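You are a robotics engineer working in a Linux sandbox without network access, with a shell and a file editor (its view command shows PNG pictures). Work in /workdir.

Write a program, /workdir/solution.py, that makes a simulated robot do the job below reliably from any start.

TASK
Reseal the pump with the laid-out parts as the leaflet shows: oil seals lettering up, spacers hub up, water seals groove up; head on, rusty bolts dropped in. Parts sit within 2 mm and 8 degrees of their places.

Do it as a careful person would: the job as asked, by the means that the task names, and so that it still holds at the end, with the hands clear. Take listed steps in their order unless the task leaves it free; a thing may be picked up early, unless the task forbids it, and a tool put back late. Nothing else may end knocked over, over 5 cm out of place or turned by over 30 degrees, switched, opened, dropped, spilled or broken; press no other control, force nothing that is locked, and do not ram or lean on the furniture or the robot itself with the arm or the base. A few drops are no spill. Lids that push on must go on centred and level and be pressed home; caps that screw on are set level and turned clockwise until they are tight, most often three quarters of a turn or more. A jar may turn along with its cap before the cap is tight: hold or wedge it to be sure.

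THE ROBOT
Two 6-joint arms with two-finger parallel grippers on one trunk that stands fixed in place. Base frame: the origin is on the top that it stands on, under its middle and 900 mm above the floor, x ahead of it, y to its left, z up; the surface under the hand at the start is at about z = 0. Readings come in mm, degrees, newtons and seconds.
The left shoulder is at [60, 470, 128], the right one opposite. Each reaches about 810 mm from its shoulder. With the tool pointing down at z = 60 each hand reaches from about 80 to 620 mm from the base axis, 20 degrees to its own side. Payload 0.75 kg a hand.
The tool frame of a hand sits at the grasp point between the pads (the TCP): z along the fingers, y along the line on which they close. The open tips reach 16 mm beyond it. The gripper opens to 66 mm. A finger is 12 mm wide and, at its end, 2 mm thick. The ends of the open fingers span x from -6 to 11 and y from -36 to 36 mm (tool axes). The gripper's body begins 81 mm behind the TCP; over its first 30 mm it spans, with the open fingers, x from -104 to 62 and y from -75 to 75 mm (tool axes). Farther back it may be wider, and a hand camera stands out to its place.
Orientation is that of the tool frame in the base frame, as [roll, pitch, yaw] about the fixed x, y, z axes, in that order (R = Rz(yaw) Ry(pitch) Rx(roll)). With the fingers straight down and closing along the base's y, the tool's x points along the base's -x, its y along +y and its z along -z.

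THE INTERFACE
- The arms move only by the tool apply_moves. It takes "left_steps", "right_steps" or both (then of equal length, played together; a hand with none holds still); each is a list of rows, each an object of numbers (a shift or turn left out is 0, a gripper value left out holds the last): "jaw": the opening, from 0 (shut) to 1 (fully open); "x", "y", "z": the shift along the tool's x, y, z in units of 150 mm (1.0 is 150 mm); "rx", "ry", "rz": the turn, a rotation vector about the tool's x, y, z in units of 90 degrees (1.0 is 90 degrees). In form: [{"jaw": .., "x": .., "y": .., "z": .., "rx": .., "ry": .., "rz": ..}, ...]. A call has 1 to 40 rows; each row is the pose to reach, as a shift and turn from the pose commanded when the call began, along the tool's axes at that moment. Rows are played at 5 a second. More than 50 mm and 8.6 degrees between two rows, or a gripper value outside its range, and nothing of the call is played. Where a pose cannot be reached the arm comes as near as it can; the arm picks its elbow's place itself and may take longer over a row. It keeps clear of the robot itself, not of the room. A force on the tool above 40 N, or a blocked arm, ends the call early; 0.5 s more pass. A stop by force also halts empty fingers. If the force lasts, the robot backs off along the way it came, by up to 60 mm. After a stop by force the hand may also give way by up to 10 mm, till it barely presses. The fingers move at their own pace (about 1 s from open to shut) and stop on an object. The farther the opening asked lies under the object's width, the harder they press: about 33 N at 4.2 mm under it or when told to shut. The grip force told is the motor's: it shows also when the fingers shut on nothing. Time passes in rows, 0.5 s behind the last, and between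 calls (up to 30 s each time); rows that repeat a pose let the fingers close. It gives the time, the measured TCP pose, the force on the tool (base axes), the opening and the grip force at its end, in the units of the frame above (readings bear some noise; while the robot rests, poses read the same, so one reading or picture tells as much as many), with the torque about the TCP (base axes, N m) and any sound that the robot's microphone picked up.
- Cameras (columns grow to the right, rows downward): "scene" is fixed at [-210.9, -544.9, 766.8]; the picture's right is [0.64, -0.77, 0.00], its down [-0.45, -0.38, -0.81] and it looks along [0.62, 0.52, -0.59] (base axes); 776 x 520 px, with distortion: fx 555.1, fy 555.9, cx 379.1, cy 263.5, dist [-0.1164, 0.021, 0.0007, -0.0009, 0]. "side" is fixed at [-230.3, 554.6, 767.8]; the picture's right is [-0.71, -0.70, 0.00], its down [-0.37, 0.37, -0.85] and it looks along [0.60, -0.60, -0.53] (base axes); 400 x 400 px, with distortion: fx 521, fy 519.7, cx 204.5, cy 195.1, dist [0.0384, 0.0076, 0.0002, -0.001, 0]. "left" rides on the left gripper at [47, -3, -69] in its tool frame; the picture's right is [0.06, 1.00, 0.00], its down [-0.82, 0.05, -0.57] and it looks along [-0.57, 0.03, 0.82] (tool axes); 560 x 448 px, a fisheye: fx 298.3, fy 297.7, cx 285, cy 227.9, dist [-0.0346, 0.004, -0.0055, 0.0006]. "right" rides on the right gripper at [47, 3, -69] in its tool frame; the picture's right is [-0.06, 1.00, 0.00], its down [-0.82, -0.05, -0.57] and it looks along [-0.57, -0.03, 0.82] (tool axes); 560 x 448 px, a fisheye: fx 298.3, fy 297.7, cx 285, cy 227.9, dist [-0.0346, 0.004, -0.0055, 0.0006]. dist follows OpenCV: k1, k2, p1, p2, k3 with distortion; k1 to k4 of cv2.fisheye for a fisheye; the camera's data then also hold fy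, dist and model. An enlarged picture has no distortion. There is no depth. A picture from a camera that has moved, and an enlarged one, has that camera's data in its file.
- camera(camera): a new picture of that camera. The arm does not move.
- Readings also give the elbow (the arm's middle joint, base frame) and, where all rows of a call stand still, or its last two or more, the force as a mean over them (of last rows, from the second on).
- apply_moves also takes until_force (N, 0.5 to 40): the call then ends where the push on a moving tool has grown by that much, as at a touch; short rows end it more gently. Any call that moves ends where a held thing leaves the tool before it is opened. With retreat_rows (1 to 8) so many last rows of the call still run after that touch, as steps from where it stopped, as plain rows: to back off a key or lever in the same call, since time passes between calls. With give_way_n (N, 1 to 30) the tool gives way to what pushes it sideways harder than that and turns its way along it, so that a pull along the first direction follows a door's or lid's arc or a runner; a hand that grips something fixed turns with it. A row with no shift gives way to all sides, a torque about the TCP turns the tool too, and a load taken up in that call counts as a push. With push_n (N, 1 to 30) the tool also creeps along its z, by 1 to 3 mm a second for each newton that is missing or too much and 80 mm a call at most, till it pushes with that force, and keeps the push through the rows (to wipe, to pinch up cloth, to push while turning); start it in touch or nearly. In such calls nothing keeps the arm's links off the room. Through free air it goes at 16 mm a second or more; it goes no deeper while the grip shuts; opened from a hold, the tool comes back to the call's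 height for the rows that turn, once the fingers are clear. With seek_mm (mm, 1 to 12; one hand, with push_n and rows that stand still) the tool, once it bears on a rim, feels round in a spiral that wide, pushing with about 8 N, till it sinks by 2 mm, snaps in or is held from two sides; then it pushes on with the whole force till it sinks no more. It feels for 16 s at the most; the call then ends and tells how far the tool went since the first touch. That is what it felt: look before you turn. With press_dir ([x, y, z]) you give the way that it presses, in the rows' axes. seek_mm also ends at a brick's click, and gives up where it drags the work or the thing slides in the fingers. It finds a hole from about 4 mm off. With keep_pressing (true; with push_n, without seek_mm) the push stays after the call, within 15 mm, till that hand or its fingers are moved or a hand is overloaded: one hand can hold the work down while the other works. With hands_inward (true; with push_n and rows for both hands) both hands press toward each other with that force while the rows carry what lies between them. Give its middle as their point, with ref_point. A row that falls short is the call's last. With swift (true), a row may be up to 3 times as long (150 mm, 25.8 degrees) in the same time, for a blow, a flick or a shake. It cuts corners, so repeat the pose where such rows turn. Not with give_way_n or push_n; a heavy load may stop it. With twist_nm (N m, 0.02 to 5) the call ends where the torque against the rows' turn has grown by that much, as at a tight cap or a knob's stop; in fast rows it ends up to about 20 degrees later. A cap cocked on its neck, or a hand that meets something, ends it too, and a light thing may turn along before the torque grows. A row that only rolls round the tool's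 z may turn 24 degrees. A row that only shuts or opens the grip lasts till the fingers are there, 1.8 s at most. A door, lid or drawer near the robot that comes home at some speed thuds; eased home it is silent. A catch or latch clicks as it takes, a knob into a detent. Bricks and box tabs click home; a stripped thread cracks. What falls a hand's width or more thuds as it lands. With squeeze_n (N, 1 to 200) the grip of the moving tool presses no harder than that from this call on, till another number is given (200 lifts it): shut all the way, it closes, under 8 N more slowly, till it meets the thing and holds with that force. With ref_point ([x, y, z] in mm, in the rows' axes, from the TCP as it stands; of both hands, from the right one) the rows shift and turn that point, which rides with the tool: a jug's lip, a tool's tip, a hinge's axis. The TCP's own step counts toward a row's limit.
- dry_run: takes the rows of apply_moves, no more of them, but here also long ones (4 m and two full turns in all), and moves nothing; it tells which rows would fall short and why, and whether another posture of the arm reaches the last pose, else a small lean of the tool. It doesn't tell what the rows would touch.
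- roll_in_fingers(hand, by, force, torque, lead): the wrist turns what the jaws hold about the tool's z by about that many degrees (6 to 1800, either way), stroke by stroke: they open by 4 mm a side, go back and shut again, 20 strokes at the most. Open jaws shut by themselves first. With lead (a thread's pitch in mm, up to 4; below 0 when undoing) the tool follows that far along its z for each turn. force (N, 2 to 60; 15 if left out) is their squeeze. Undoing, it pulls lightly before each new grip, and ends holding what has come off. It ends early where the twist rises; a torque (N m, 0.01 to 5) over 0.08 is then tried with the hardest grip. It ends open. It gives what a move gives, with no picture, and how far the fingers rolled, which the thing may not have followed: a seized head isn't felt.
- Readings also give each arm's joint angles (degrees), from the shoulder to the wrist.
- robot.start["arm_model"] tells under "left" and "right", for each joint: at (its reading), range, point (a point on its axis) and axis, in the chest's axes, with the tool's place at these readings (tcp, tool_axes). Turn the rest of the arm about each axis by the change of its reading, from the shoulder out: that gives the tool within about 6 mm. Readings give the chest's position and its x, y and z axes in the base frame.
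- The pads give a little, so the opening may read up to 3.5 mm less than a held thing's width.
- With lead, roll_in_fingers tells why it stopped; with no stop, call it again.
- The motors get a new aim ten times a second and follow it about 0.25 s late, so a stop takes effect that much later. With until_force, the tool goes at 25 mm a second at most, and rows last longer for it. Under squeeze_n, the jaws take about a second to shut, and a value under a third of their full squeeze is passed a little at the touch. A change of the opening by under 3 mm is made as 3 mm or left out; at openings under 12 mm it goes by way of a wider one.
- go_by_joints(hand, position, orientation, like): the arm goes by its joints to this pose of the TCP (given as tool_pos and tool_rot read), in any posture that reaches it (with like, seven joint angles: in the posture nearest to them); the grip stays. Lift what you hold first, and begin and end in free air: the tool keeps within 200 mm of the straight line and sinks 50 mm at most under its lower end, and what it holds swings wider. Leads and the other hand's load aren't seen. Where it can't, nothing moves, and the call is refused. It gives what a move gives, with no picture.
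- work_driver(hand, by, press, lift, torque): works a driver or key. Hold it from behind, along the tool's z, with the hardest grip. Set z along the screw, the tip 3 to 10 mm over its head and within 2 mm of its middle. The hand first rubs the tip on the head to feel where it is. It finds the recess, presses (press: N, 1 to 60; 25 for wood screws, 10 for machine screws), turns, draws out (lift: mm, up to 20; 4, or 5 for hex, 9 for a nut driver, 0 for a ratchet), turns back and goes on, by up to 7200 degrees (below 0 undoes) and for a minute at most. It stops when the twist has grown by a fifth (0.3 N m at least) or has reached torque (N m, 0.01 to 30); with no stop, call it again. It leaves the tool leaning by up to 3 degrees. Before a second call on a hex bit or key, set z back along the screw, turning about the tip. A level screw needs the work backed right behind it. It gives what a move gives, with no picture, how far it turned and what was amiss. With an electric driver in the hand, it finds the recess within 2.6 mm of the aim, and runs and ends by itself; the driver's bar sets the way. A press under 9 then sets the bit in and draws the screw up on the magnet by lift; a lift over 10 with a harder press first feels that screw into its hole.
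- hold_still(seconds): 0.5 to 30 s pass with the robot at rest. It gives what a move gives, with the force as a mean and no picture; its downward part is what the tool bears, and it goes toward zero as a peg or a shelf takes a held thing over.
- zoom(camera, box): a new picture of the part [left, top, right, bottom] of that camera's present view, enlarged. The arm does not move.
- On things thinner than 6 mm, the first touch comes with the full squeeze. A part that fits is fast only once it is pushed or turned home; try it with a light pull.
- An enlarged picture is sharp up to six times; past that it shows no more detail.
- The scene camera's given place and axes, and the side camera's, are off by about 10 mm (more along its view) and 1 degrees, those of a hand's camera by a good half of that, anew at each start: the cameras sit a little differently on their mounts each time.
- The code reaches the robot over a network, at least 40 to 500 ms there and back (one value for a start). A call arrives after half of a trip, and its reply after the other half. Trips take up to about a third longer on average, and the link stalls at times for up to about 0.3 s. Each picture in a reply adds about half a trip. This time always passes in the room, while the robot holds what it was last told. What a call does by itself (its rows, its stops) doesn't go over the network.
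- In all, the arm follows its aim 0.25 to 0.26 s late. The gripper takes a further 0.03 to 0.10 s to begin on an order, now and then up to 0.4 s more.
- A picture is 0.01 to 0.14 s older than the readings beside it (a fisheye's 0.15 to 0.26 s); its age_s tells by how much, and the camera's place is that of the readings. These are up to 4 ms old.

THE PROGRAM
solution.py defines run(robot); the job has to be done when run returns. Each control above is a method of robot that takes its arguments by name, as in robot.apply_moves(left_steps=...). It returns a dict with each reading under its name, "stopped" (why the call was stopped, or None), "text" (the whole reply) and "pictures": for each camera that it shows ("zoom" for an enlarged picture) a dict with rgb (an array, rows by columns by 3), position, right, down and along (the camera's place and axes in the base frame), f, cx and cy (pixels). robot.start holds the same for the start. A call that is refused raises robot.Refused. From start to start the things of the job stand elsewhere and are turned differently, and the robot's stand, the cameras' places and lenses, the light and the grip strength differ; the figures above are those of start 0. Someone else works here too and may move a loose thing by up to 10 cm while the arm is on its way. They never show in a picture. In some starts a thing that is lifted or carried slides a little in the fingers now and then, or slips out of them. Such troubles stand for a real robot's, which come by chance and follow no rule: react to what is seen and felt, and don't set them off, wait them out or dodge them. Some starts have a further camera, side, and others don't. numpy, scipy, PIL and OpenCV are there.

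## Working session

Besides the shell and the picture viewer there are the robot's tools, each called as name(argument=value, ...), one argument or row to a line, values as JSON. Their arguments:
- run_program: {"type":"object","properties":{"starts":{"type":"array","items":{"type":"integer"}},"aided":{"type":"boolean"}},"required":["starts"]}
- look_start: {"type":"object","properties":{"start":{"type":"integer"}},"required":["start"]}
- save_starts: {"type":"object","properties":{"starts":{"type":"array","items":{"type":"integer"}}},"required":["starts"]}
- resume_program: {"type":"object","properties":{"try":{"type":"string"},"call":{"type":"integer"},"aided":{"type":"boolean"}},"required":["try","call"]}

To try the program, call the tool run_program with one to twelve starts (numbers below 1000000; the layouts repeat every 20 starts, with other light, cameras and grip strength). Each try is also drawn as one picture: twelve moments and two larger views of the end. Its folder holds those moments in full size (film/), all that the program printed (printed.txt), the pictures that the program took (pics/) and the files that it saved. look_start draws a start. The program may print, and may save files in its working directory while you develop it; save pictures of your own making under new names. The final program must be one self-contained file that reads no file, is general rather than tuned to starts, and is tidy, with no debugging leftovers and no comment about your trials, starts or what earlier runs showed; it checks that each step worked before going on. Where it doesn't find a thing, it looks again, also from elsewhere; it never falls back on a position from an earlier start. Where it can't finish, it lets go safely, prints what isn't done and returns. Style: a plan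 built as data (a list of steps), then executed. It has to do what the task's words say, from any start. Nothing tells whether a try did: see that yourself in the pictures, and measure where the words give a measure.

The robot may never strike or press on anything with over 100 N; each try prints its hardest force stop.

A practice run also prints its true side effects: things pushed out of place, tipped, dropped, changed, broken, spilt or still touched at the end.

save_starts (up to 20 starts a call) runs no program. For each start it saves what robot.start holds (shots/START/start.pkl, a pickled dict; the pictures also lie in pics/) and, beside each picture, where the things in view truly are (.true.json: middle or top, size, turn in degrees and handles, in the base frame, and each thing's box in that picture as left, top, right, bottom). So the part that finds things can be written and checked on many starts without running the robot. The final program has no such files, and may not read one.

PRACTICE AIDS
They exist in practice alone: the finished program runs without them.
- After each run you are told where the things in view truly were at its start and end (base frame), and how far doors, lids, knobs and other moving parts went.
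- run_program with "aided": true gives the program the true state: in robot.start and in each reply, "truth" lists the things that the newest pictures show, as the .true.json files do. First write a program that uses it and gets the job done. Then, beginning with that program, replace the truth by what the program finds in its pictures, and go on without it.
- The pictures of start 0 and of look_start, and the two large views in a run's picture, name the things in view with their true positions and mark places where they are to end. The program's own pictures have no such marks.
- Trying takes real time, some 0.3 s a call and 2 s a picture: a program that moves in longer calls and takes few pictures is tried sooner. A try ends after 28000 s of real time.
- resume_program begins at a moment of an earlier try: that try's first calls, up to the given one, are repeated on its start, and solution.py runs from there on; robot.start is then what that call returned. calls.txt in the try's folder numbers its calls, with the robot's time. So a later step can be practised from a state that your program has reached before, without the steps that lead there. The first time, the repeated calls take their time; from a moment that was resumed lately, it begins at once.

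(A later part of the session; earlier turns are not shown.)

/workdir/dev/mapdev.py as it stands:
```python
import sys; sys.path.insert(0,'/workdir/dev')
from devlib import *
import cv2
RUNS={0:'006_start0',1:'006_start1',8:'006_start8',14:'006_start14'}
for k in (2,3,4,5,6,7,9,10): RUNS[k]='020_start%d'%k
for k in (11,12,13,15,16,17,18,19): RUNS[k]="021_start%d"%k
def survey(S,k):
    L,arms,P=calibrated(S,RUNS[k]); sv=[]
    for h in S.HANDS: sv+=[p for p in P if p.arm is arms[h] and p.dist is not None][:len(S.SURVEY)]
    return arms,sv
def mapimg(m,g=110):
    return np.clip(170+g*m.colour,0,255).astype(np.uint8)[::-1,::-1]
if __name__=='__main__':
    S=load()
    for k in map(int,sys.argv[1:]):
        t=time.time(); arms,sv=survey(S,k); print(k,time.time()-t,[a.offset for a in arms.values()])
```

```bash
cd /workdir; cat dev/src/h_handle.py dev/src/i_rings.py dev/src/j_head.py dev/src/k_bolts.py dev/src/z_plan.py
```

```text
# ---------------------------------------------------------------- picking up and putting down

# For each shape: the width at which it is held, the fingertips' level on it, and the squeeze.
# A water seal is too soft for a squeeze: the fingers are set to its width.
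GRIPS = {"oil seal": (20.0, 0.0, 12), "spacer": (18.5, 4.2, 15), "water seal": (20.25, 0.0, None), "bolt": (10.0, 0.0, 25)}
FITTING_LEANS = {"ring": range(-20, 11, 5), "bolt": (-45, -40, -35)}
CARRYING_LEANS = range(-40, 11, 5)


def grasp_pose(part, yaw, lean):
    """The tool's pose for taking a part, with the lower corner of the fingertips at their level."""
    rot, sine = attitude(yaw, lean), math.sin(math.radians(lean))
    if part.kind == "bolt":
        return pose_at(part.pose.p, TIP + (-3 * sine, 0, -5 + 3.3 * abs(sine)), rot)
    shift = 4.8 * np.clip(-sine / 0.57, -1, 1)
    level = GRIPS[shape_of(part.kind)][1] + (6 - abs(shift)) * abs(sine)
    return pose_at(part.pose.p + level * UP, TIP + shift * EX, rot)


def load_points(part):
    """The lowest points of a held part, in the tool's frame."""
    return part.hold(np.outer((0, -BOLT_LENGTH), UP) if part.kind == "bolt" else 13 * spokes(4))


class Handler(Workcell):
    """Takes rings and bolts from the bench and moves them on it."""

    def best_grasp(self, part, arms, leans, clearance=None):
        """Cost, arm, yaw and lean of the best way to take a part; None if there is none."""
        clearance = clearance or Clearance(self.bench, GRIPS[shape_of(part.kind)][0] + 9, part)
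        yaws = range(-180, 180, 10)
        if part.kind == "bolt":
            yaws = [heading(-part.pose.rot[:, 2]) + back for back in (0, 180)[:1 + (leans is CARRYING_LEANS)]]
        options = []
        for arm in arms:
            for yaw in yaws:
                for lean in leans:
                    pose = grasp_pose(part, yaw, lean)
                    cost = arm.strain(arm.joints(pose)) + 0.15 * abs(lean) * (part.kind != "bolt")
                    if cost < math.inf:
                        options.append((cost + clearance.cost(pose), arm, yaw, lean))
        return cheapest(options)

    def relocate(self, part, picture):
        """Find a part on the bench anew in a close picture."""
        shape = shape_of(part.kind)
        fit = see_bolt(picture, part.pose, 6) if shape == "bolt" else see_ring(picture, shape, part.pose, 6)
        note("relocate", part.kind, fit.pose.p, fit.pose.p - part.pose.p, angle_between(fit.pose.rot[:, 2], UP), fit.share)
        if fit.share < 0.45:
            raise Lost("the %s is not where it lay" % part.kind)
        part.pose = fit.pose

    def pick(self, part, arm, yaw, lean):
        width, level, _ = GRIPS[shape_of(part.kind)]
        goal = grasp_pose(part, yaw, lean)
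        back = goal.rot @ unit(arm.mount.p - TIP)
        self.go(arm, goal.shifted(min(22 / back[2], 36) * back), width + 16)
        self.relocate(part, arm.zoom(part.middle, 30 if part.kind == "bolt" else 21))
        if part.kind == "bolt":
            yaw += wrap(2 * (heading(part.pose.rot[:, 2]) - yaw)) / 2
        goal = grasp_pose(part, yaw, lean)
        arm.follow([(arm.above(goal, 11), 12, True)], width + 9)
        arm.align(TIP, goal(TIP), 1.0, 6)
        arm.lower(TIP, goal(TIP)[2] - 1.2 * (level == 0))
        note("down", arm.true_pose()(TIP) - goal(TIP), yaw, lean)
        self.take(part, arm)

    def take(self, part, arm):
        """Close the fingers on a part that is between them, and lift it."""
        width, _, squeeze = GRIPS[shape_of(part.kind)]
        if squeeze:
            arm.grip(0, squeeze_n=squeeze)
        else:
            for _ in range(4):
                arm.grip(width - 0.25, squeeze_n=200)
                if abs(arm.jaw - width) < 0.3:
                    break
                arm.grip(width + 4)
        part.hold = arm.true_pose().inv() @ part.pose
        part.hold.p[1] = 0
        arm.move(arm.true_pose().shifted(5 * UP), arm.true_pose().shifted(OPT.get("lift", 20) * UP), pace=5)
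        self.check_hold(part, arm, arm.zoom(arm.true_pose()(load_points(part)), 9))

    def check_hold(self, part, arm, picture):
        """Measure how a part sits in the fingers."""
        shape = shape_of(part.kind)
        fit = see_held_bolt(picture, part.hold) if shape == "bolt" else see_held_ring(picture, shape, part.hold)
        hold = picture.tool.inv() @ fit.pose
        note("hold", part.kind, hold.p, hold.p - part.hold.p, angle_between(hold.rot[:, 2], part.hold.rot[:, 2]), fit.share, "jaw", arm.jaw)
        if arm.jaw < GRIPS[shape][0] - 4 or fit.share < 0.3:
            raise Lost("the %s is not in the fingers" % part.kind)
        part.hold = hold

    def free_spot(self, part, arm):
        """The pose on the bench to which an arm can bring the part it holds and where the left hand takes it well."""
        room, clearance = self.bench.room(), Clearance(self.bench, GRIPS[shape_of(part.kind)][0] + 9)
        bolt, options = part.kind == "bolt", []
        for x, y, way in product(range(130, 500, 12), range(-60, 440, 12), range(0, 360, 30)):
            laid = Part(part.kind, resting(part.kind, vec(x, y, self.level), way))
            gap = self.bench.under(room, laid.pose(np.outer((0, -17, -34) if bolt else (0,), UP))).min()
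            if gap > 20:
                pose = laid.pose @ part.hold.inv()
                again = grasp_pose(laid, way + 180, -40) if bolt else grasp_pose(laid, heading(laid.pose.p - self.left.kin.shoulder), 0)
                cost = (0.5 * arm.strain(arm.joints(pose)) + 0.5 * self.left.strain(self.left.joints(again))
                        + max(0, 38 - gap) + 0.01 * radial(laid.pose.p - arm.true_pose().p))
                options.append((cost, laid.pose, pose, again))
        options = sorted(options, key=lambda option: option[0])[:200]
        best = cheapest((cost + clearance.cost(pose) + clearance.cost(again), laid) for cost, laid, pose, again in options)
        if best is None:
            raise Failed("there is no free spot for the %s" % part.kind)
        return best[1]

    def put_down(self, part, arm):
        laid = self.free_spot(part, arm)
        goal = laid @ part.hold.inv()
        self.go(arm, goal.shifted(12 * UP), load=load_points(part))
        arm.lower(TIP, goal(TIP)[2] - 1.5)
        part.pose, part.hold = Pose(np.r_[arm.true_pose()(part.hold.p)[:2], laid.p[2]], laid.rot), None
        note("put down", part.pose.p, (goal(TIP) - arm.true_pose()(TIP)))
        arm.grip(arm.jaw + 10, squeeze_n=200)
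        arm.move(arm.true_pose().shifted(20 * UP), pace=8)

    def fetch(self, part):
        """Get a part into the left hand, held as it has to be for fitting."""
        leans = FITTING_LEANS["bolt" if part.kind == "bolt" else "ring"]
        for moves in range(4):
            direct = self.best_grasp(part, [self.left], leans)
            carry = self.best_grasp(part, self.arms, CARRYING_LEANS)
            note("fetch", part.kind, part.pose.p, direct and (direct[0],) + direct[2:], carry and (carry[0], carry[1].hand) + carry[2:])
            if direct and (carry is None or direct[0] < carry[0] + 15 + 10 * moves):
                return self.pick(part, *direct[1:])
            if carry is None:
                break
            self.pick(part, *carry[1:])
            self.put_down(part, carry[1])
        raise Failed("no hand can take the %s" % part.kind)
# ---------------------------------------------------------------- fitting the rings

SEATS = {"oil seal": 0.0, "spacer": 4.6, "water seal": 12.7}  # above the pump's top
# The way of a ring onto a plunger's top: mm toward its low side, mm up, share of its tilt.
HOOK = [(2.5, 3.5, 1), (2.2, 0.9, 1), (-2, 0.7, 1), (-2, -0.5, 0.5), (-1.5, -1.8, 0)]


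class RingFitter(Handler):
    """Threads rings on the plungers."""

    def thread(self, part, index):
        """Hook the bore of a tilted ring over the plunger, level it, and let go."""
        arm, shape, ahead = self.left, shape_of(part.kind), -self.pump.rot[:, 1]
        low = -self.pump.rot[:, 0] if shape in OPT.get("side", ()) else ahead

        def ring_at(toward, up, tilt):
            rot = attitude(heading(ahead), math.degrees(math.asin(part.hold.rot[0, 2])))
            rot = turn(np.cross(UP, low) * tilt) @ swing(rot @ part.hold.rot[:, 2], UP) @ rot
            return pose_at(self.plungers[index] + toward * low + up * UP, part.hold.p, rot)

        self.go(arm, ring_at(0, 16, 11).shifted(16 * ahead), load=load_points(part))
        picture = arm.zoom([self.plungers[index], arm.true_pose()(part.hold.p)], 15)
        self.check_hold(part, arm, picture)
        fit = see_plunger(picture, self.pump, index, SEATS[shape])
        note("plunger", index, self.pump.inv()(fit.pose.p), fit.share)
        if fit.share > 0.3:
            self.plungers[index] = fit.pose.p
        depth = self.plungers[index, 2] - self.pump.p[2] - SEATS[shape]
        steps = OPT["path"](shape, depth)
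        path = [ring_at(*step) for step in steps]
        arm.move(ring_at(steps[0][0], 13, steps[0][2]), ring_at(steps[0][0], 9, steps[0][2]), pace=6)
        arm.align(part.hold.p, path[0](part.hold.p), OPT.get("within", 0.6), 8)
        arm.move(*path, pace=1.5)
        note("hooked", arm.true_pose()(part.hold.p) - self.plungers[index])
        arm.zoom(self.plungers[index], 17)
        arm.grip(arm.jaw + 6, squeeze_n=200)
        part.hold = None
        arm.move(arm.true_pose().shifted(10 * UP), pace=5)

    def is_seated(self, part, index):
        """Look how a ring sits on its plunger."""
        arm, top, shape = self.left, self.plungers[index], shape_of(part.kind)
        seat = np.r_[top[:2], self.pump.p[2] + SEATS[shape]]
        middle = (seat + top) / 2
        arm.move(pose_at(middle, TIP + 38 * unit(TIP - arm.mount.p), attitude(heading(-self.pump.rot[:, 1]), -5)), jaw=40, pace=12)
        fit = see_threaded_ring(arm.zoom(middle, 22), shape, top, seat[2])
        tilt = angle_between(fit.pose.rot[:, 2], UP)
        note("RESULT", shape, index, fit.pose.p - seat, "tilt", tilt, int(heading(fit.pose.rot[:, 2])), fit.share)
        if fit.share < 0.45:
            raise Lost("the %s is not on its plunger" % part.kind)
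        part.pose = fit.pose
        return fit.pose.p[2] < seat[2] + 1.0 and tilt < 4 and radial(fit.pose.p - seat) < 1.0

    def take_off(self, part):
        """Take a ring that hangs askew on a plunger, the fingers closing along the line about which it is tilted."""
        arm, axis = self.left, part.pose.rot[:, 2]
        yaw = heading(-self.pump.rot[:, 1])
        if angle_between(axis, UP) > 6:
            yaw = min(heading(axis), heading(-axis), key=lambda way: abs(wrap(way - yaw - 40)))
        rot = swing(UP, unit(axis + UP) if angle_between(axis, UP) > 15 else axis) @ attitude(yaw)
        goal = pose_at(part.pose.p + GRIPS[shape_of(part.kind)][1] * axis, TIP + 0.6 * EY, rot)
        arm.move(goal.shifted(28 * UP), goal.shifted(10 * UP), jaw=GRIPS[shape_of(part.kind)][0] + 7, pace=10)
        arm.align(TIP, goal(TIP), 0.5, 6)
        arm.lower(TIP, goal(TIP)[2])
        self.take(part, arm)

    def fit_ring(self, part, index):
        self.fetch(part)
        for _ in range(6):
            self.thread(part, index)
            if self.is_seated(part, index):
                part.fitted = True
                return
            self.take_off(part)
            if angle_between(part.hold.rot[:, 2], -UP) > 22 or abs(part.hold.rot[1, 2]) > 0.1:
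                self.put_down(part, self.left)
                self.fetch(part)
        raise Failed("the %s does not go onto its plunger" % part.kind)
# ---------------------------------------------------------------- fitting the head

HEAD_WEIGHT = 11.0
TOWER_GRIP = 37.5 * UP  # where the fingertips take the middle tower
TOWER_WIDTH = 26.0
SHOULDER_TORQUE = 11.6  # N m with which the shoulder still lifts
PLATE = np.array([(x, y, 0) for x in np.linspace(-29, 29, 6) for y in np.linspace(-66, 66, 12)])


def tower_grasp(side, lean, askew=0.0, roll=0.0):
    """The tool's pose in the head's frame; the fingers close across the head's width."""
    return pose_at(TOWER_GRIP, TIP, rot_z(side) @ turn((roll, 0, 0)) @ attitude(askew, lean))


def shoulder_torque(arm, pose):
    """What the arm's own weight and the head's ask of the shoulder."""
    elbow, wrist, tool = arm.kin.frames(arm.kin.inverse(pose))
    weights = 20.6 * (elbow - arm.kin.shoulder) + 12.5 * (wrist - elbow) + 4.35 * (tool.p - wrist)
    out = rot_z(heading(wrist - arm.kin.shoulder))[:, 0]
    return (weights + 10.3 * (tool(TIP) - arm.kin.shoulder)) @ out / 1000


def swung(arm, pose, rise, waist, twist):
    """A tool's pose after the elbow has raised the wrist, the waist has turned and the hand has swung round the wrist."""
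    elbow, wrist, _ = arm.kin.frames(arm.kin.inverse(pose))
    z = wrist[2] - elbow[2] + rise
    wrist = elbow + unit((wrist - elbow) * [1, 1, 0]) * math.sqrt(arm.kin.fore ** 2 - z ** 2) + z * UP
    wrist = arm.kin.shoulder + rot_z(waist) @ (wrist - arm.kin.shoulder)
    return pose_at(wrist, -arm.kin.hand * UP, rot_z(waist + twist) @ pose.rot)


class HeadFitter(RingFitter):
    """Brings the head within the shoulder's strength and sets it on the pump."""

    def find_head(self, part):
        """Look at the head on the bench; gives whether its fifth boss was made out."""
        self.view(part.middle, 170, [self.left], slant=10)
        picture = self.left.zoom(part.pose(HOLES + BOSS_HEIGHT * UP), 26)
        fit, lead = see_head(picture, part.pose, 16)
        note("head", fit.pose.p, fit.pose.p - part.pose.p, heading(fit.pose.rot[:, 0]), fit.share, lead, [fit.share_of(k) for k in range(7)])
        if fit.share < 0.5:
            raise Lost("the head is not where it stood")
        part.pose = fit.pose
        return lead > 12

    def carrying_grasp(self, part):
        """A grasp in which the left arm can lift the head and set it on the pump; None if there is none."""
        arm, clearance, options = self.left, Clearance(self.bench, 42, part), []
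        for side in (-90, 90):
            for lean in range(-20, 16, 5):
                grasp = tower_grasp(side, lean)
                poses = [part.pose @ grasp, self.pump @ grasp]
                poses += [poses[0].shifted(130 * UP), poses[1].shifted(40 * UP)]
                cost = sum(arm.strain(arm.joints(pose)) for pose in poses) / 2 + 0.3 * abs(lean + 5)
                if cost < math.inf and max(shoulder_torque(arm, pose) for pose in poses) < SHOULDER_TORQUE:
                    options.append((cost + clearance.cost(poses[0]), grasp))
        best = cheapest(options)

    def hops(self, part):
        """Grasps, and turns of waist and hand that bring the head to a free spot nearer by; the best first."""
        arm, room, clearance = self.left, self.bench.room(part), Clearance(self.bench, 42, part)
        turns = [(waist, twist) for waist in range(-60, 31, 3) for twist in range(-160, 161, 10)]
        by_waist, by_both = (np.array([rot_z(waist + k * twist).T for waist, twist in turns]) for k in (0, 1))
        options = []
        for side, lean, askew, roll in product((-90, 90), range(-42, -11, 6), (-14, -7, 0, 7, 14), (-10, -5, 0, 5, 10)):
            grasp = tower_grasp(side, lean, askew, roll)
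            pose = part.pose @ grasp
            q = arm.joints(pose)
            if arm.margin(q) < 3 or q[ELBOW] < 36 or clearance.cost(pose) > 0:
                continue
            wrist = pose(-arm.kin.hand * UP)
            plate = ((wrist - arm.kin.shoulder) @ by_waist)[:, None] + (part.pose(PLATE) - wrist) @ by_both
            reach, gap = radial(plate.mean(1)), self.bench.under(room, plate + arm.kin.shoulder).min(1)
            cost = (np.maximum(0, reach - 400) * 0.5 + np.maximum(0, 16 - gap) * 2 + np.abs(turns) @ (0.1, 0.04)
                    + 0.5 * max(0, 60 - q[ELBOW]) + 0.2 * abs(lean) + 0.5 * abs(askew) + 0.9 * abs(roll))
            nearer = reach < radial(part.pose.p - arm.kin.shoulder) - 30
            options += [(cost[k], grasp, *turns[k]) for k in np.flatnonzero(nearer & (gap > 7))]
        return [option[1:] for option in sorted(options, key=lambda option: option[0])]

    def plan_hop(self, part):
        """The grasp, the rise and the turns of the best hop whose way is clear."""
        arm, clearance = self.left, Clearance(self.bench, 42, part)
        for grasp, waist, twist in self.hops(part):
            start, load = part.pose @ grasp, grasp.inv()(PLATE)
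            end = swung(arm, start, 0, waist, twist)
            if arm.margin(arm.joints(end)) < 6 or clearance.cost(end) > 0:
                continue
            for rise in (26, 38, 52):
                path = [swung(arm, start, rise, waist * t, twist * t) for t in np.linspace(0, 1, 24)]
                joints = np.array([q for q in map(arm.joints, path) if arm.margin(q) > 3])
                if len(joints) < len(path) or np.abs(np.diff(joints, axis=0)).max() > 25:
                    break
                if clearance.passes(path, load):
                    return grasp, rise, waist, twist
        raise Failed("there is no way to bring the head nearer")

    def take_head(self, part, grasp):
        arm = self.left
        goal = part.pose @ grasp
        self.go(arm, goal.shifted(-34 * goal.rot[:, 2]), 44)
        arm.move(goal.shifted(-10 * goal.rot[:, 2]), goal, pace=6)
        arm.align(TIP, goal(TIP), 1.0, 4)
        arm.grip(0, squeeze_n=200)
        part.hold = arm.true_pose().inv() @ part.pose
        note("took head", arm.jaw, part.pose.inv()(arm.true_pose()(TIP)))
        self.check_head_held()

    def check_head_held(self):
        if abs(self.left.jaw - TOWER_WIDTH) > 3:
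            raise Lost("the head is not in the fingers")

    def let_go_of_head(self, part):
        arm = self.left
        arm.load = 0.0
        arm.grip(None)
        arm.grip(44, squeeze_n=200)
        pose = arm.true_pose() @ part.hold
        part.pose, part.hold = Pose(pose.p, rot_z(heading(pose.rot[:, 0]))), None
        arm.move(arm.true_pose().shifted(-34 * arm.true_pose().rot[:, 2]), pace=8)

    def hop(self, part):
        """Far out the shoulder cannot lift the head, but it can hold still while the other joints move it."""
        arm = self.left
        grasp, rise, waist, twist = self.plan_hop(part)
        note("hop", rise, waist, twist, arm.joints(part.pose @ grasp))
        self.take_head(part, grasp)
        start, level = arm.true_pose(), part.pose.p[2]
        arm.load = HEAD_WEIGHT
        for extra in (0, 4, 8, 14):
            arm.move(swung(arm, start, rise + extra, 0, 0), pace=5, rest=2)
            note("lifted", (arm.true_pose() @ part.hold).p - part.pose.p, arm.q, arm.reading["left_ft_force"], arm.jaw)
            if arm.true_pose()(TIP)[2] > start(TIP)[2] + rise - 5:
                break
        else:
            raise Lost("the head did not come up")
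        lifted = arm.true_pose()
        count = 2 + int(max(abs(waist + twist) / 4, abs(twist) / 4, abs(waist)))
        eased = (1 - np.cos(np.linspace(0, math.pi, count)[1:])) / 2
        arm.move(*[swung(arm, lifted, 0, waist * t, twist * t) for t in eased], rest=2)
        note("swung", (arm.true_pose() @ part.hold).p, arm.q, arm.reading["left_ft_force"], arm.jaw)
        arm.look()
        self.check_head_held()
        above = arm.true_pose()
        arm.move(swung(arm, above, level - 4 - (above @ part.hold).p[2], 0, 0), pace=4, rest=2)
        note("set down", (arm.true_pose() @ part.hold).p, arm.q)
        self.let_go_of_head(part)
        part.pose.p[2] = level

    def set_head_on(self, part):
        arm = self.left
        load = part.hold(PLATE)

        def head_at(offset):
            return self.pump.shifted(self.pump.rot @ offset) @ part.hold.inv()

        arm.load = HEAD_WEIGHT
        arm.move(arm.true_pose().shifted(25 * UP), pace=5)
        note("lifted", (arm.true_pose() @ part.hold).p - part.pose.p, arm.q, arm.reading["left_ft_force"], arm.jaw)
        self.go(arm, head_at(vec(-70, 0, 36)), load=load, pace=18)
        self.check_head_held()
        arm.look()
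        picture = arm.zoom(np.r_[self.pump(HOLES), (arm.true_pose() @ part.hold)(HOLES + BOSS_HEIGHT * UP)], 12)
        fit = see_held_head(picture, part.hold)
        hold = picture.tool.inv() @ fit.pose
        note("head in hand", (part.hold.inv() @ hold).p, turn_of((part.hold.inv() @ hold).rot), fit.share, [fit.share_of(k) for k in range(7)])
        if fit.share > 0.4:
            part.hold = hold
        fit = Fit([picture], pump_outline, self.pump, (1, 1, 1, 0.1, 0.1, 0.3), reaches=(8, 6, 4, 3), least=0.03)
        note("pump beside head", fit.pose.p - self.pump.p, turn_of(self.pump.rot.T @ fit.pose.rot), fit.share, [fit.share_of(k) for k in range(6)])
        arm.move(head_at(vec(0, 0, 32)), pace=8)
        arm.move(head_at(vec(0, 0, 24)), pace=3)
        for z in (24, 11, -3):
            if z < 24:
                arm.move(head_at(z * UP), pace=2, rest=2)
            if z > 0:
                arm.align(part.hold.p, self.pump(z * UP), 0.6, 6)
            off = self.pump.inv() @ arm.true_pose() @ part.hold
            note("over pump", z, off.p, turn_of(off.rot), arm.reading["left_ft_force"])
        arm.look()
        self.let_go_of_head(part)

    def fit_head(self, part):
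        for _ in range(4):
            known = self.find_head(part)
            grasp = self.carrying_grasp(part) if known else None
            if grasp:
                break
            self.hop(part)
        else:
            raise Failed("the head could not be brought within reach")
        self.take_head(part, grasp)
        self.set_head_on(part)
        self.find_head(part)
        off = self.pump.inv() @ part.pose
        note("RESULT head", off.p, turn_of(off.rot))
        part.fitted = True
# ---------------------------------------------------------------- dropping the bolts in

class BoltFitter(HeadFitter):
    """Drops bolts into the head's bosses."""

    def upright_way(self, part, boss):
        """The turn about its axis at which the left hand best holds a bolt upright over a boss."""
        arm, clearance, options = self.left, Clearance(self.bench, 18), []
        for way in range(0, 360, 10):
            poses = [Pose(boss + (BOLT_LENGTH + z) * UP, rot_z(way)) @ part.hold.inv() for z in (10, -14)]
            cost = sum(arm.strain(arm.joints(pose)) for pose in poses) / 2
            if cost < math.inf:
                options.append((cost + clearance.cost(poses[1]), way))
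        best = cheapest(options)
        if best is None:
            raise Failed("the hand cannot hold a bolt over its hole")
        return best[1]

    def insert(self, part, boss):
        arm, way = self.left, self.upright_way(part, boss)

        def tip_at(point):
            return Pose(point + BOLT_LENGTH * UP, rot_z(way)) @ part.hold.inv()

        aside = unit(-tip_at(boss).rot[:, 2] * [1, 1, 0])
        self.go(arm, tip_at(boss + 30 * aside + 14 * UP), load=load_points(part))
        picture = arm.zoom(np.r_[[boss], arm.true_pose()(load_points(part))], 9)
        self.check_hold(part, arm, picture)
        fit = see_boss(picture, Pose(boss, LEVEL))
        note("boss", fit.pose.p - boss, fit.share, "aside", heading(aside), arm.q)
        if fit.share > 0.4:
            boss = fit.pose.p
        tip = part.hold(-BOLT_LENGTH * UP)
        arm.move(tip_at(boss + 12 * UP), tip_at(boss + 5 * UP), pace=6)
        for offset in np.r_[[0 * UP, 0 * UP], 0.8 * spokes(5)]:
            arm.align(tip, boss + offset, 0.4, 8)
            arm.lower(tip, boss[2] - 5, 1.5, rest=2)
            note("tip", offset, arm.true_pose()(tip) - boss)
            arm.zoom(boss, 16)
            if arm.true_pose()(tip)[2] < boss[2] - 3:
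                break
            arm.lower(tip, boss[2] + 5)
        arm.lower(tip, boss[2] - 14, 2.5)
        note("deep", arm.true_pose()(tip) - boss)
        arm.grip(18, squeeze_n=200)
        part.hold = None
        arm.move(arm.true_pose().shifted(14 * UP + 14 * aside), pace=6)
        fit = see_standing_bolt(arm.zoom(boss + 10 * UP, 22), boss)
        note("RESULT bolt", fit.pose.p - boss, fit.share)
        part.pose = fit.pose

    def fit_bolt(self, part, index):
        head = next(part for part in self.parts if part.kind == "head")
        self.fetch(part)
        self.insert(part, head.pose(HOLES[index] + BOSS_HEIGHT * UP))
        part.fitted = True
# ---------------------------------------------------------------- the plan

class Mechanic(BoltFitter):
    pass


PLAN = ([(Mechanic.fit_ring, "oil seal", index) for index in range(3)]
        + [(Mechanic.fit_ring, kind, index) for index, kind in enumerate(SPACERS)]
        + [(Mechanic.fit_ring, "water seal", index) for index in range(3)])
```

```bash
cd /workdir; cat dev/devlib.py dev/exp8.py dev/sub.py dev/pics.py dev/t_hop.py; ls runs | tail -20; du -sh runs; df -h . | tail -1
```

```text
import sys, pickle, time, os, glob, types, builtins, json
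import numpy as np
np.set_printoptions(suppress=True,linewidth=200,precision=2)
def source(): return '\n\n'.join(open(f).read().rstrip()+'\n' for f in sorted(glob.glob('/workdir/dev/src/*.py')))
def load():
    m=types.ModuleType('sol'); src=source(); fn='/tmp/sol_%d.py'%(hash(src)%10**8); open(fn,'w').write(src); exec(compile(src,fn,'exec'),m.__dict__); sys.modules['sol']=m; return m
class Proxy:
    """logs every call to log.pkl (a stream)"""
    def __init__(s,robot):
        s._r=robot; s.start=robot.start; s.Refused=robot.Refused; s._f=open('log.pkl','wb'); s.n=0; s._dump(('start',{},robot.start)); s.out=open('out.txt','w')
    def _dump(s,e):
        import cv2
        n,k,r=e; r=dict(r)
        if r.get('pictures'): r['pictures']={c:dict(p,rgb=cv2.imencode('.png',p['rgb'],[cv2.IMWRITE_PNG_COMPRESSION,1])[1]) for c,p in r['pictures'].items()}
        pickle.dump((n,k,r),s._f); s._f.flush()
    def say(s,*a): builtins.print('[%d]'%s.n,*a,file=s.out,flush=True)
    def __getattr__(s,name):
        def f(**k):
            t=time.time(); r=getattr(s._r,name)(**k); s.n+=1; s._dump((name,k,dict(r,real=time.time()-t)))
            if r.get('stopped'): s.say('STOPPED',r['stopped'])
            return r
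        return f
def readlog(run):
    import cv2
    f=open(f'/workdir/runs/{run}/log.pkl','rb'); L=[]
    while True:
        try: L.append(pickle.load(f))
        except Exception: break
    return L
def dec(r):
    import cv2
    r=dict(r)
    if r.get('pictures'): r['pictures']={c:dict(p,rgb=cv2.imdecode(p['rgb'],1)) for c,p in r['pictures'].items()}
    return r
class Fake:
    def __init__(s,L): s.start=dec(L[0][2]); s.Refused=Exception
def rebuild(S,run,upto=None):
    """arms and pictures of a logged run (pictures carry .n, the call number)"""
    L=readlog(run); rb=Fake(L); arms={h:S.Arm(rb,h) for h in S.HANDS}; P=[]
    for n,(name,k,r) in enumerate(L[:upto]):
        if n==0: continue
        if 'left_tool_pos' in r:
            for a in arms.values(): a.note(r)
        if name in('camera','zoom') and k['camera'] in arms:
            p=S.Picture(list(dec(r)['pictures'].values())[0],arms[k['camera']]); p.n=n; P.append(p)
    return L,arms,P
def truth(i):
    T={}
    for c in ['scene','left','right','side']:
        for th in json.load(open(f'/workdir/shots/{i%20}/pics/000_{c}.true.json'))['things']: T[(th['name'],tuple(th['centre']))]=th
    return list(T.values())
def calibrated(S,run,upto=None):
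    """rebuild + calibration from the first 20 survey pictures, cached"""
    L,arms,P=rebuild(S,run,upto); f=f'/workdir/runs/{run}/cal.pkl'
    if not os.path.exists(f):
        sv=[]
        for h in S.HANDS: sv+=[p for p in P if p.arm is arms[h] and p.dist is not None][:len(S.SURVEY)]
        X=S.calibrate(list(arms.values()),sv); savecal(arms.values(),f,X)
    loadcal(S,arms.values(),f)
    for p in P: p.locate()
    for a in arms.values():
        own=[p for p in P if p.arm is a and p.dist is not None][:len(S.SURVEY)]
        if len(own)==len(S.SURVEY): a.open_view=S.open_view(own)
    return L,arms,P
def savecal(arms,f,X=None):
    pickle.dump(dict({a.hand:(a.offset,a.mount.p,a.mount.rot,a.given_mount.p,a.given_mount.rot,a.given_bias) for a in arms},X=X),open(f,'wb'))
def loadcal(S,arms,f):
    C=pickle.load(open(f,'rb'))
    for a in arms:
        c=C[a.hand]; a.offset=c[0]; a.mount=S.Pose(c[1],c[2]); a.given_mount=S.Pose(c[3],c[4]); a.given_bias=c[5]
    return C.get('X')
def show(ims,out='/tmp/m.png',cols=2,scale=1.0):
    sys.path.insert(0,'/workdir'); from mont import mont
    mont([np.ascontiguousarray(np.clip(i[...,::-1] if i.ndim==3 else i,0,255).astype(np.uint8)) for i in ims],out,cols,scale)
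def gam(im,g=0.55): return (255*(np.clip(im,0,255)/255.)**g).astype(np.uint8)
def draw(p,outs,g=0.55,im=None,col=(0,255,0),sc=1):
    import cv2
    if im is None:
        im=gam(p.rgb,g).copy()
        if sc!=1: im=cv2.resize(im,None,fx=sc,fy=sc,interpolation=cv2.INTER_CUBIC)
    for o in (outs if isinstance(outs,list) else [outs]):
        for u,v in zip(p.project(o.points),o.visible):
            if v and np.abs(u).max()<3000: cv2.circle(im,tuple(np.int32(((u+0.5)*sc-0.5)*8).tolist()),8,col,-1,cv2.LINE_AA,3)
    return im
def commands(S,L,hand):
    """commanded pose after each call, None where unknown"""
    from scipy.spatial.transform import Rotation
    out=[]; c=None
    for name,k,r in L:
        if name=='go_by_joints' and k['hand']==hand: c=S.Pose(k['position'],Rotation.from_euler('xyz',k['orientation'],degrees=True).as_matrix())
        if name=='apply_moves' and hand+'_steps' in k and c is not None:
            w=k[hand+'_steps'][-1]; c=c@S.Pose(150*np.array([w[a] for a in 'xyz']),S.turn(90*np.array([w['r'+a] for a in 'xyz'])))
            if r['stopped'] or 'out of reach' in r['text']: c=None
        out.append(c)
    return out
def fmt(a):
    if isinstance(a,(float,np.floating)): return '%.2f'%a
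    if isinstance(a,(list,tuple)): return '['+' '.join(map(fmt,a))+']'
    return str(a)
def begin(S,robot):
    r=Proxy(robot); S.note=lambda *a: r.say(*map(fmt,a)); return r
def checkpoint(w,r,tag):
    for a in w.arms: a.robot=None
    pickle.dump(w,open('ck_%s.pkl'%tag,'wb'))
    for a in w.arms: a.robot=r
    r.say('CHECKPOINT',tag)
def restore(S,r,run,tag):
    w=pickle.load(open(f'/workdir/runs/{run}/ck_{tag}.pkl','rb'))
    for a in w.arms: a.robot=r
    savecal(w.arms,'cal.pkl')
    return w
def which():
    import re
    return int(re.search(r'start(\d+)',os.getcwd())[1])
import sys; sys.path.insert(0,'/workdir/dev')
from devlib import *
S=load(); S.OPT=OPT={}
from sol import *
note=lambda *a: S.note(*a)
def hinge(shape,depth,drag=2.0):
    T=float(np.clip(5.6*depth-4,6,30)); s=T/30
    return [(2.5,3.5,T),(2.2,0.9*s,T),(-drag,0.7*s-(1-s)*1.2,T),(-drag,-0.5-(1-s),T/2),(-0.75*drag,-1.8-(1-s)*0.7,0)]
def nearest(w,kind): return min([p for p in w.parts if p.kind==kind and not p.fitted],key=lambda p:S.radial(p.middle-w.left.kin.shoulder))
def retrying(w,f,kind,*a):
    for _ in range(3):
        try: return f(nearest(w,kind),*a)
        except S.Lost as e:
            note('RESULT lost',e); w.active.load=0; w.active.grip(40,squeeze_n=200)
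            for p in w.parts: p.hold=None
            w.active.move(w.active.true_pose().shifted(20*UP)); w.take_stock()
def rings(w,r):
    OPT['path']=hinge
    for i in range(3): retrying(w,w.fit_ring,'oil seal',i)
    for i in range(3): retrying(w,w.fit_ring,SPACERS[i],i)
    checkpoint(w,r,1); OPT['side']=['water seal']
    for i in (1,2,0):
        part=nearest(w,'water seal'); w.fetch(part)
        for k,drag in enumerate((1.5,0.8,1.5)):
            OPT['path']=partial(hinge,drag=drag); note('RESULT next drag',drag)
            w.thread(part,i); ok=w.is_seated(part,i)
            if k==2 and ok: part.fitted=True; break
            w.take_off(part)
            if not ok: w.put_down(part,w.left); w.fetch(part)
        else:
            w.put_down(part,w.left); retrying(w,w.fit_ring,'water seal',i)
    checkpoint(w,r,2)
def head(w,r):
    retrying(w,w.fit_head,'head'); checkpoint(w,r,3)
    for i in range(5): retrying(w,w.fit_bolt,'bolt',i)
def run(robot):
    r=begin(S,robot); w=S.Mechanic(r)
    try: w.take_stock()
    finally: savecal(w.arms,'cal.pkl')
    checkpoint(w,r,0)
    if which() in (3,4,8,14): rings(w,r)
    head(w,r)
def sub(f,a,b):
    f='/workdir/dev/src/'+f; s=open(f).read(); assert s.count(a)==1,(s.count(a),a); open(f,'w').write(s.replace(a,b))
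def redef(f,name,text):
    """replace a def (function or method) by new text"""
    import re
    f='/workdir/dev/src/'+f; L=open(f).read().split('\n')
    i=[k for k,l in enumerate(L) if re.match(r'\s*def %s\('%name,l)]; assert len(i)==1,(name,i); i=i[0]
    ind=len(L[i])-len(L[i].lstrip()); j=i+1
    while j<len(L) and (not L[j].strip() or len(L[j])-len(L[j].lstrip())>ind): j+=1
    while not L[j-1].strip(): j-=1
    open(f,'w').write('\n'.join(L[:i]+(text.strip('\n').split('\n') if text.strip() else [])+L[j+(not text.strip()):]))
import sys; sys.path.insert(0,'/workdir/dev')
from devlib import *
import cv2
run=sys.argv[1]; L=readlog(run); sel=sys.argv[2] if len(sys.argv)>2 else '0-9999'
cols=int(sys.argv[3]) if len(sys.argv)>3 else 5; sc=float(sys.argv[4]) if len(sys.argv)>4 else 0.6
ns=[]
for s in sel.split(','):
    a=s.split('-'); ns+=range(int(a[0]),min(int(a[-1])+1,len(L)))
ims=[]
for n in ns:
    if L[n][2].get('pictures') and n:
        im=gam(list(dec(L[n][2])['pictures'].values())[0]['rgb']).copy()
        im=cv2.copyMakeBorder(im,0,max(0,560-im.shape[0]),0,max(0,560-im.shape[1]),0)[:560,:560].copy()
        cv2.putText(im,str(n),(8,34),0,1.2,(0,80,255),3); ims.append(im)
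show(ims,'/tmp/m.png',cols,sc)
import sys; sys.path.insert(0,'/workdir/dev')
from mapdev import *
S=load(); S.note=lambda *a:None; S.OPT={}
from sol import *
def cell(k):
    f=f'/tmp/cell{k}.pkl'
    if not os.path.exists(f):
        arms,sv=survey(S,k); m=S.Map(sv)
        for a in arms.values(): a.robot=None
        pickle.dump((arms,m),open(f,'wb'))
    arms,m=pickle.load(open(f,'rb'))
    w=S.Mechanic.__new__(S.Mechanic); w.left,w.right=w.arms=[arms['left'],arms['right']]; w.parts=[]; w.level=0.; w.active=None
    mid,yaw,_=m.pump(); w.pump=Pose(mid+81*UP,rot_z(yaw)); w.parts=w.candidates(m,w.pump); w.bench=Bench(m,w.pump,w.parts); w.chart=m
    return w
if __name__=='__main__':
  ims=[]
  for k in (map(int,sys.argv[1:]) if sys.argv[1:] else range(20)):
    w=cell(k); m=w.chart; t=time.time()
    for p in w.parts:
        if p.kind in('seal','spacer') and not S.OPT.get('rings'): p.hold=1
    head=w.parts[0]; im=np.ascontiguousarray(mapimg(m)); txt=''
    def px(p): return (int(m.dark.shape[1]-1-(p[1]-m.low[1])),int(m.dark.shape[0]-1-(p[0]-m.low[0])))
    for i in range(4):
        g=[]
        for back in (0,180):
            hp=Part('head',Pose(head.pose.p,rot_z(back)@head.pose.rot)); head.hold=1; g.append(w.carrying_grasp(hp)); head.hold=None
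        if all(g): txt+=' carry %.1f'%max(shoulder_torque(w.left,(head.pose@g[0]).shifted(130*UP)),shoulder_torque(w.left,w.pump@g[0])); break
        try: grasp,rise,waist,twist=w.plan_hop(head)
        except Failed as e: txt+=' FAIL'; break
        q=w.left.joints(head.pose@grasp); st=head.pose@grasp
        for tt in np.linspace(0,1,20): cv2.circle(im,px((swung(w.left,st,rise,waist*tt,twist*tt)@grasp.inv()).p),2,(255,0,0),-1)
        head.pose=swung(w.left,st,0,waist,twist)@grasp.inv()
        cv2.polylines(im,[np.int32([px(p) for p in head.pose([(-29,-66,0),(29,-66,0),(29,66,0),(-29,66,0)])])],True,(255,0,0),2)
        txt+=' | q2 %.0f q3 %.0f tilt %.0f rise %d waist %d twist %d -> (%d,%d) r %d'%(q[1],q[2],angle_between(grasp.rot[:,2],-UP),rise,waist,twist,*head.pose.p[:2],radial(head.pose.p-w.left.kin.shoulder))
    print(k,txt,'%.1fs'%(time.time()-t),flush=True); cv2.putText(im,str(k),(10,40),0,1.4,(255,0,0),3); ims.append(im[:,80:720])
  show(ims,'/tmp/m.png',5,0.5)
021_start15
021_start16
021_start17
021_start18
021_start19
022_start0
022_start12
023_start12
023_start16
023_start17
024_start12
024_start16
024_start17
025_start0
025_start1
025_start10
025_start11
025_start14
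025_start4
025_start8
2.2G	runs
/dev/vda        252G  4.0G   78G   5% /
```

```bash
cd /workdir; cat runs/025_start4/out.txt | cut -c1-220 | tail -75; ls runs/025_start4
```

```text
[82] relocate oil seal [ 301.48 -132.85   -1.54] [ 0.37 -0.93 -0.25] 0.22 0.98
[85] down [-0.39 -0.22  0.39] -30 0
[88] hold oil seal [ 2.28  0.37 15.36] [ 0.28  0.37 -1.24] 3.59 0.74 jaw 19.40
[90] put down [176.97 -38.73  -1.29] [ 1.03  2.74 -1.6 ]
[92] fetch oil seal [176.97 -38.73  -1.29] [0.00 -160 0] [0.00 left -160 0]
[95] relocate oil seal [175.84 -39.24  -0.36] [-1.13 -0.52  0.93] 0.50 0.95
[98] down [-0.61 -0.76  0.76] -160 0
[101] hold oil seal [ 3.34  0.51 16.55] [-0.53  0.51 -0.59] 4.06 0.67 jaw 19.40
[103] hold oil seal [ 3.41  0.47 16.47] [ 0.07 -0.04 -0.08] 0.42 0.60 jaw 19.40
[103] plunger 1 [-0.07 -0.26 20.42] 0.88
[105] hooked [-0.15 -0.73 -0.97]
[110] RESULT oil seal 1 [ 0.2   0.58 18.46] tilt 8.43 -106 0.60
[121] hold oil seal [ 1.49  0.45 16.45] [-1.04  0.45  0.32] 6.74 0.73 jaw 19.40
[123] hold oil seal [ 1.26  0.46 16.83] [-0.23  0.    0.38] 0.26 0.71 jaw 19.40
[123] plunger 1 [ 0.04 -0.33 21.57] 0.91
[127] hooked [-0.45 -0.31 -1.36]
[132] RESULT oil seal 1 [-0.2   0.24 -0.86] tilt 3.87 90 0.75
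[132] fetch oil seal [521.01 -23.74  -1.62] None [8.43 right 20 -30]
[135] relocate oil seal [521.71 -23.07  -2.2 ] [ 0.7   0.67 -0.58] 0.16 0.85
[138] down [-0.68  1.73 -0.01] 20 -30
[141] hold oil seal [ 7.37  0.22 17.21] [-0.43  0.22  0.27] 0.78 0.52 jaw 19.40
[143] put down [177.35 -25.97  -1.29] [ 0.66  1.9  -0.52]
[145] fetch oil seal [177.35 -25.97  -1.29] [0.00 -160 0] [0.00 left -160 0]
[148] relocate oil seal [177.83 -26.76  -0.22] [ 0.49 -0.79  1.07] 0.53 0.98
[151] down [-0.52 -0.89  0.76] -160 0
[154] hold oil seal [ 2.81  0.49 16.4 ] [-0.76  0.49 -0.44] 4.27 0.69 jaw 19.40
[156] hold oil seal [ 2.91  0.51 16.17] [ 0.1   0.02 -0.23] 0.09 0.66 jaw 19.40
[156] plunger 2 [-0.01 29.92 17.15] 0.90
[159] hooked [-0.34 -0.79 -0.74]
[164] RESULT oil seal 2 [ 0.06 -0.46 -1.39] tilt 2.93 -87 0.92
[164] fetch scuffed spacer [296.  69.   0.] [0.00 -150 0] [0.00 left -150 0]
[166] relocate scuffed spacer [294.86  68.92  -0.53] [-1.14 -0.08 -0.53] 0.29 0.87
[168] down [0.25 0.15 0.71] -150 0
[171] hold scuffed spacer [ 2.58  0.32 20.45] [ 0.26  0.32 -0.46] 0.24 0.77 jaw 17.70
[173] hold scuffed spacer [ 2.56  0.3  20.37] [-0.03 -0.02 -0.08] 0.51 0.78 jaw 17.70
[173] plunger 0 [ -0.13 -30.5   14.2 ] 1.00
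[177] hooked [-0.18  1.19 -2.36]
[182] RESULT spacer 0 [-0.    0.24  0.04] tilt 0.20 50 0.85
[182] fetch clean spacer [452. 101.   0.] [0.00 -130 0] [0.00 left -130 0]
[184] relocate clean spacer [453.7  102.17  -1.63] [ 1.7   1.17 -1.63] 0.17 0.81
[186] down [ 0.32 -0.74  0.8 ] -130 0
[189] hold clean spacer [ 3.03  0.29 20.55] [-0.1   0.29 -0.44] 0.19 0.80 jaw 17.70
[191] hold clean spacer [ 3.1   0.24 20.33] [ 0.08 -0.06 -0.21] 0.27 0.78 jaw 17.70
[191] plunger 1 [-0.1  -0.32 22.01] 0.98
[195] hooked [ 0.15  0.44 -1.57]
[200] RESULT spacer 1 [-0.54 -0.02 -0.41] tilt 0.16 61 0.83
[200] fetch clean spacer [ 404. -164.    0.] None [0.00 right -50 0]
[203] relocate clean spacer [ 405.77 -168.13   -0.81] [ 1.77 -4.13 -0.81] 0.67 0.78
[207] down [0.22 0.36 0.96] -50 0
[210] hold clean spacer [ 2.63  0.31 21.28] [ 0.32  0.31 -0.17] 0.18 0.78 jaw 17.70
[212] put down [176.86 -38.18  -1.29] [ 1.09  2.07 -1.12]
[214] fetch clean spacer [176.86 -38.18  -1.29] [0.00 -160 0] [0.00 left -160 0]
[217] relocate clean spacer [176.17 -38.5    0.7 ] [-0.7  -0.32  1.99] 0.33 0.86
[220] down [-0.13 -1.91  1.27] -160 0
[223] hold clean spacer [ 3.34  0.32 21.45] [-0.1   0.32  0.1 ] 0.35 0.73 jaw 17.40
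[225] hold clean spacer [ 3.38  0.27 21.22] [ 0.05 -0.06 -0.23] 0.47 0.71 jaw 17.40
[225] plunger 2 [-0.1  29.81 17.91] 0.98
[228] hooked [-0.14  0.64 -1.68]
[233] RESULT spacer 2 [-1.12 -0.03 -0.45] tilt 0.60 -6 0.83
[241] hold clean spacer [ 3.14  0.59 20.96] [-0.36  0.59 -0.32] 0.34 0.75 jaw 17.40
[243] hold clean spacer [ 3.09  0.55 20.98] [-0.05 -0.04  0.02] 0.21 0.66 jaw 17.40
[243] plunger 2 [-0.01 29.64 17.  ] 0.97
[248] hooked [-0.35  0.78 -1.7 ]
[253] RESULT spacer 2 [-0.64 -0.07 -0.72] tilt 0.45 -24 0.83
[253] CHECKPOINT 1
[253] fetch water seal [339.15 131.01  -1.3 ] [0.70 30 0] [0.70 left 30 0]
[255] relocate water seal [339.28 130.9   -1.18] [ 0.13 -0.12  0.12] 0.47 0.97
[257] down [0.77 0.33 1.  ] 30 0
[260] hold water seal [ 2.3   0.58 18.45] [-1.2   0.58  2.36] 2.08 0.85 jaw 20.00
[260] RESULT next drag 1.50
[262] hold water seal [ 1.97  0.63 18.94] [-0.33  0.05  0.49] 0.56 0.87 jaw 20.00
[262] plunger 1 [ 0.26 -0.87 20.85] 0.90
[265] hooked [ 0.31 -0.94 -2.19]
[270] RESULT water seal 1 [-0.46  0.23  6.74] tilt 13.07 4 0.82
[282] hold water seal [ 3.04 -0.41 16.31] [ 0.22 -0.41 -0.45] 8.78 0.12 jaw 24.60
cal.pkl
calls.txt
ck_0.pkl
ck_1.pkl
film
film.png
log.pkl
out.txt
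pics
printed.txt
solution.py
```

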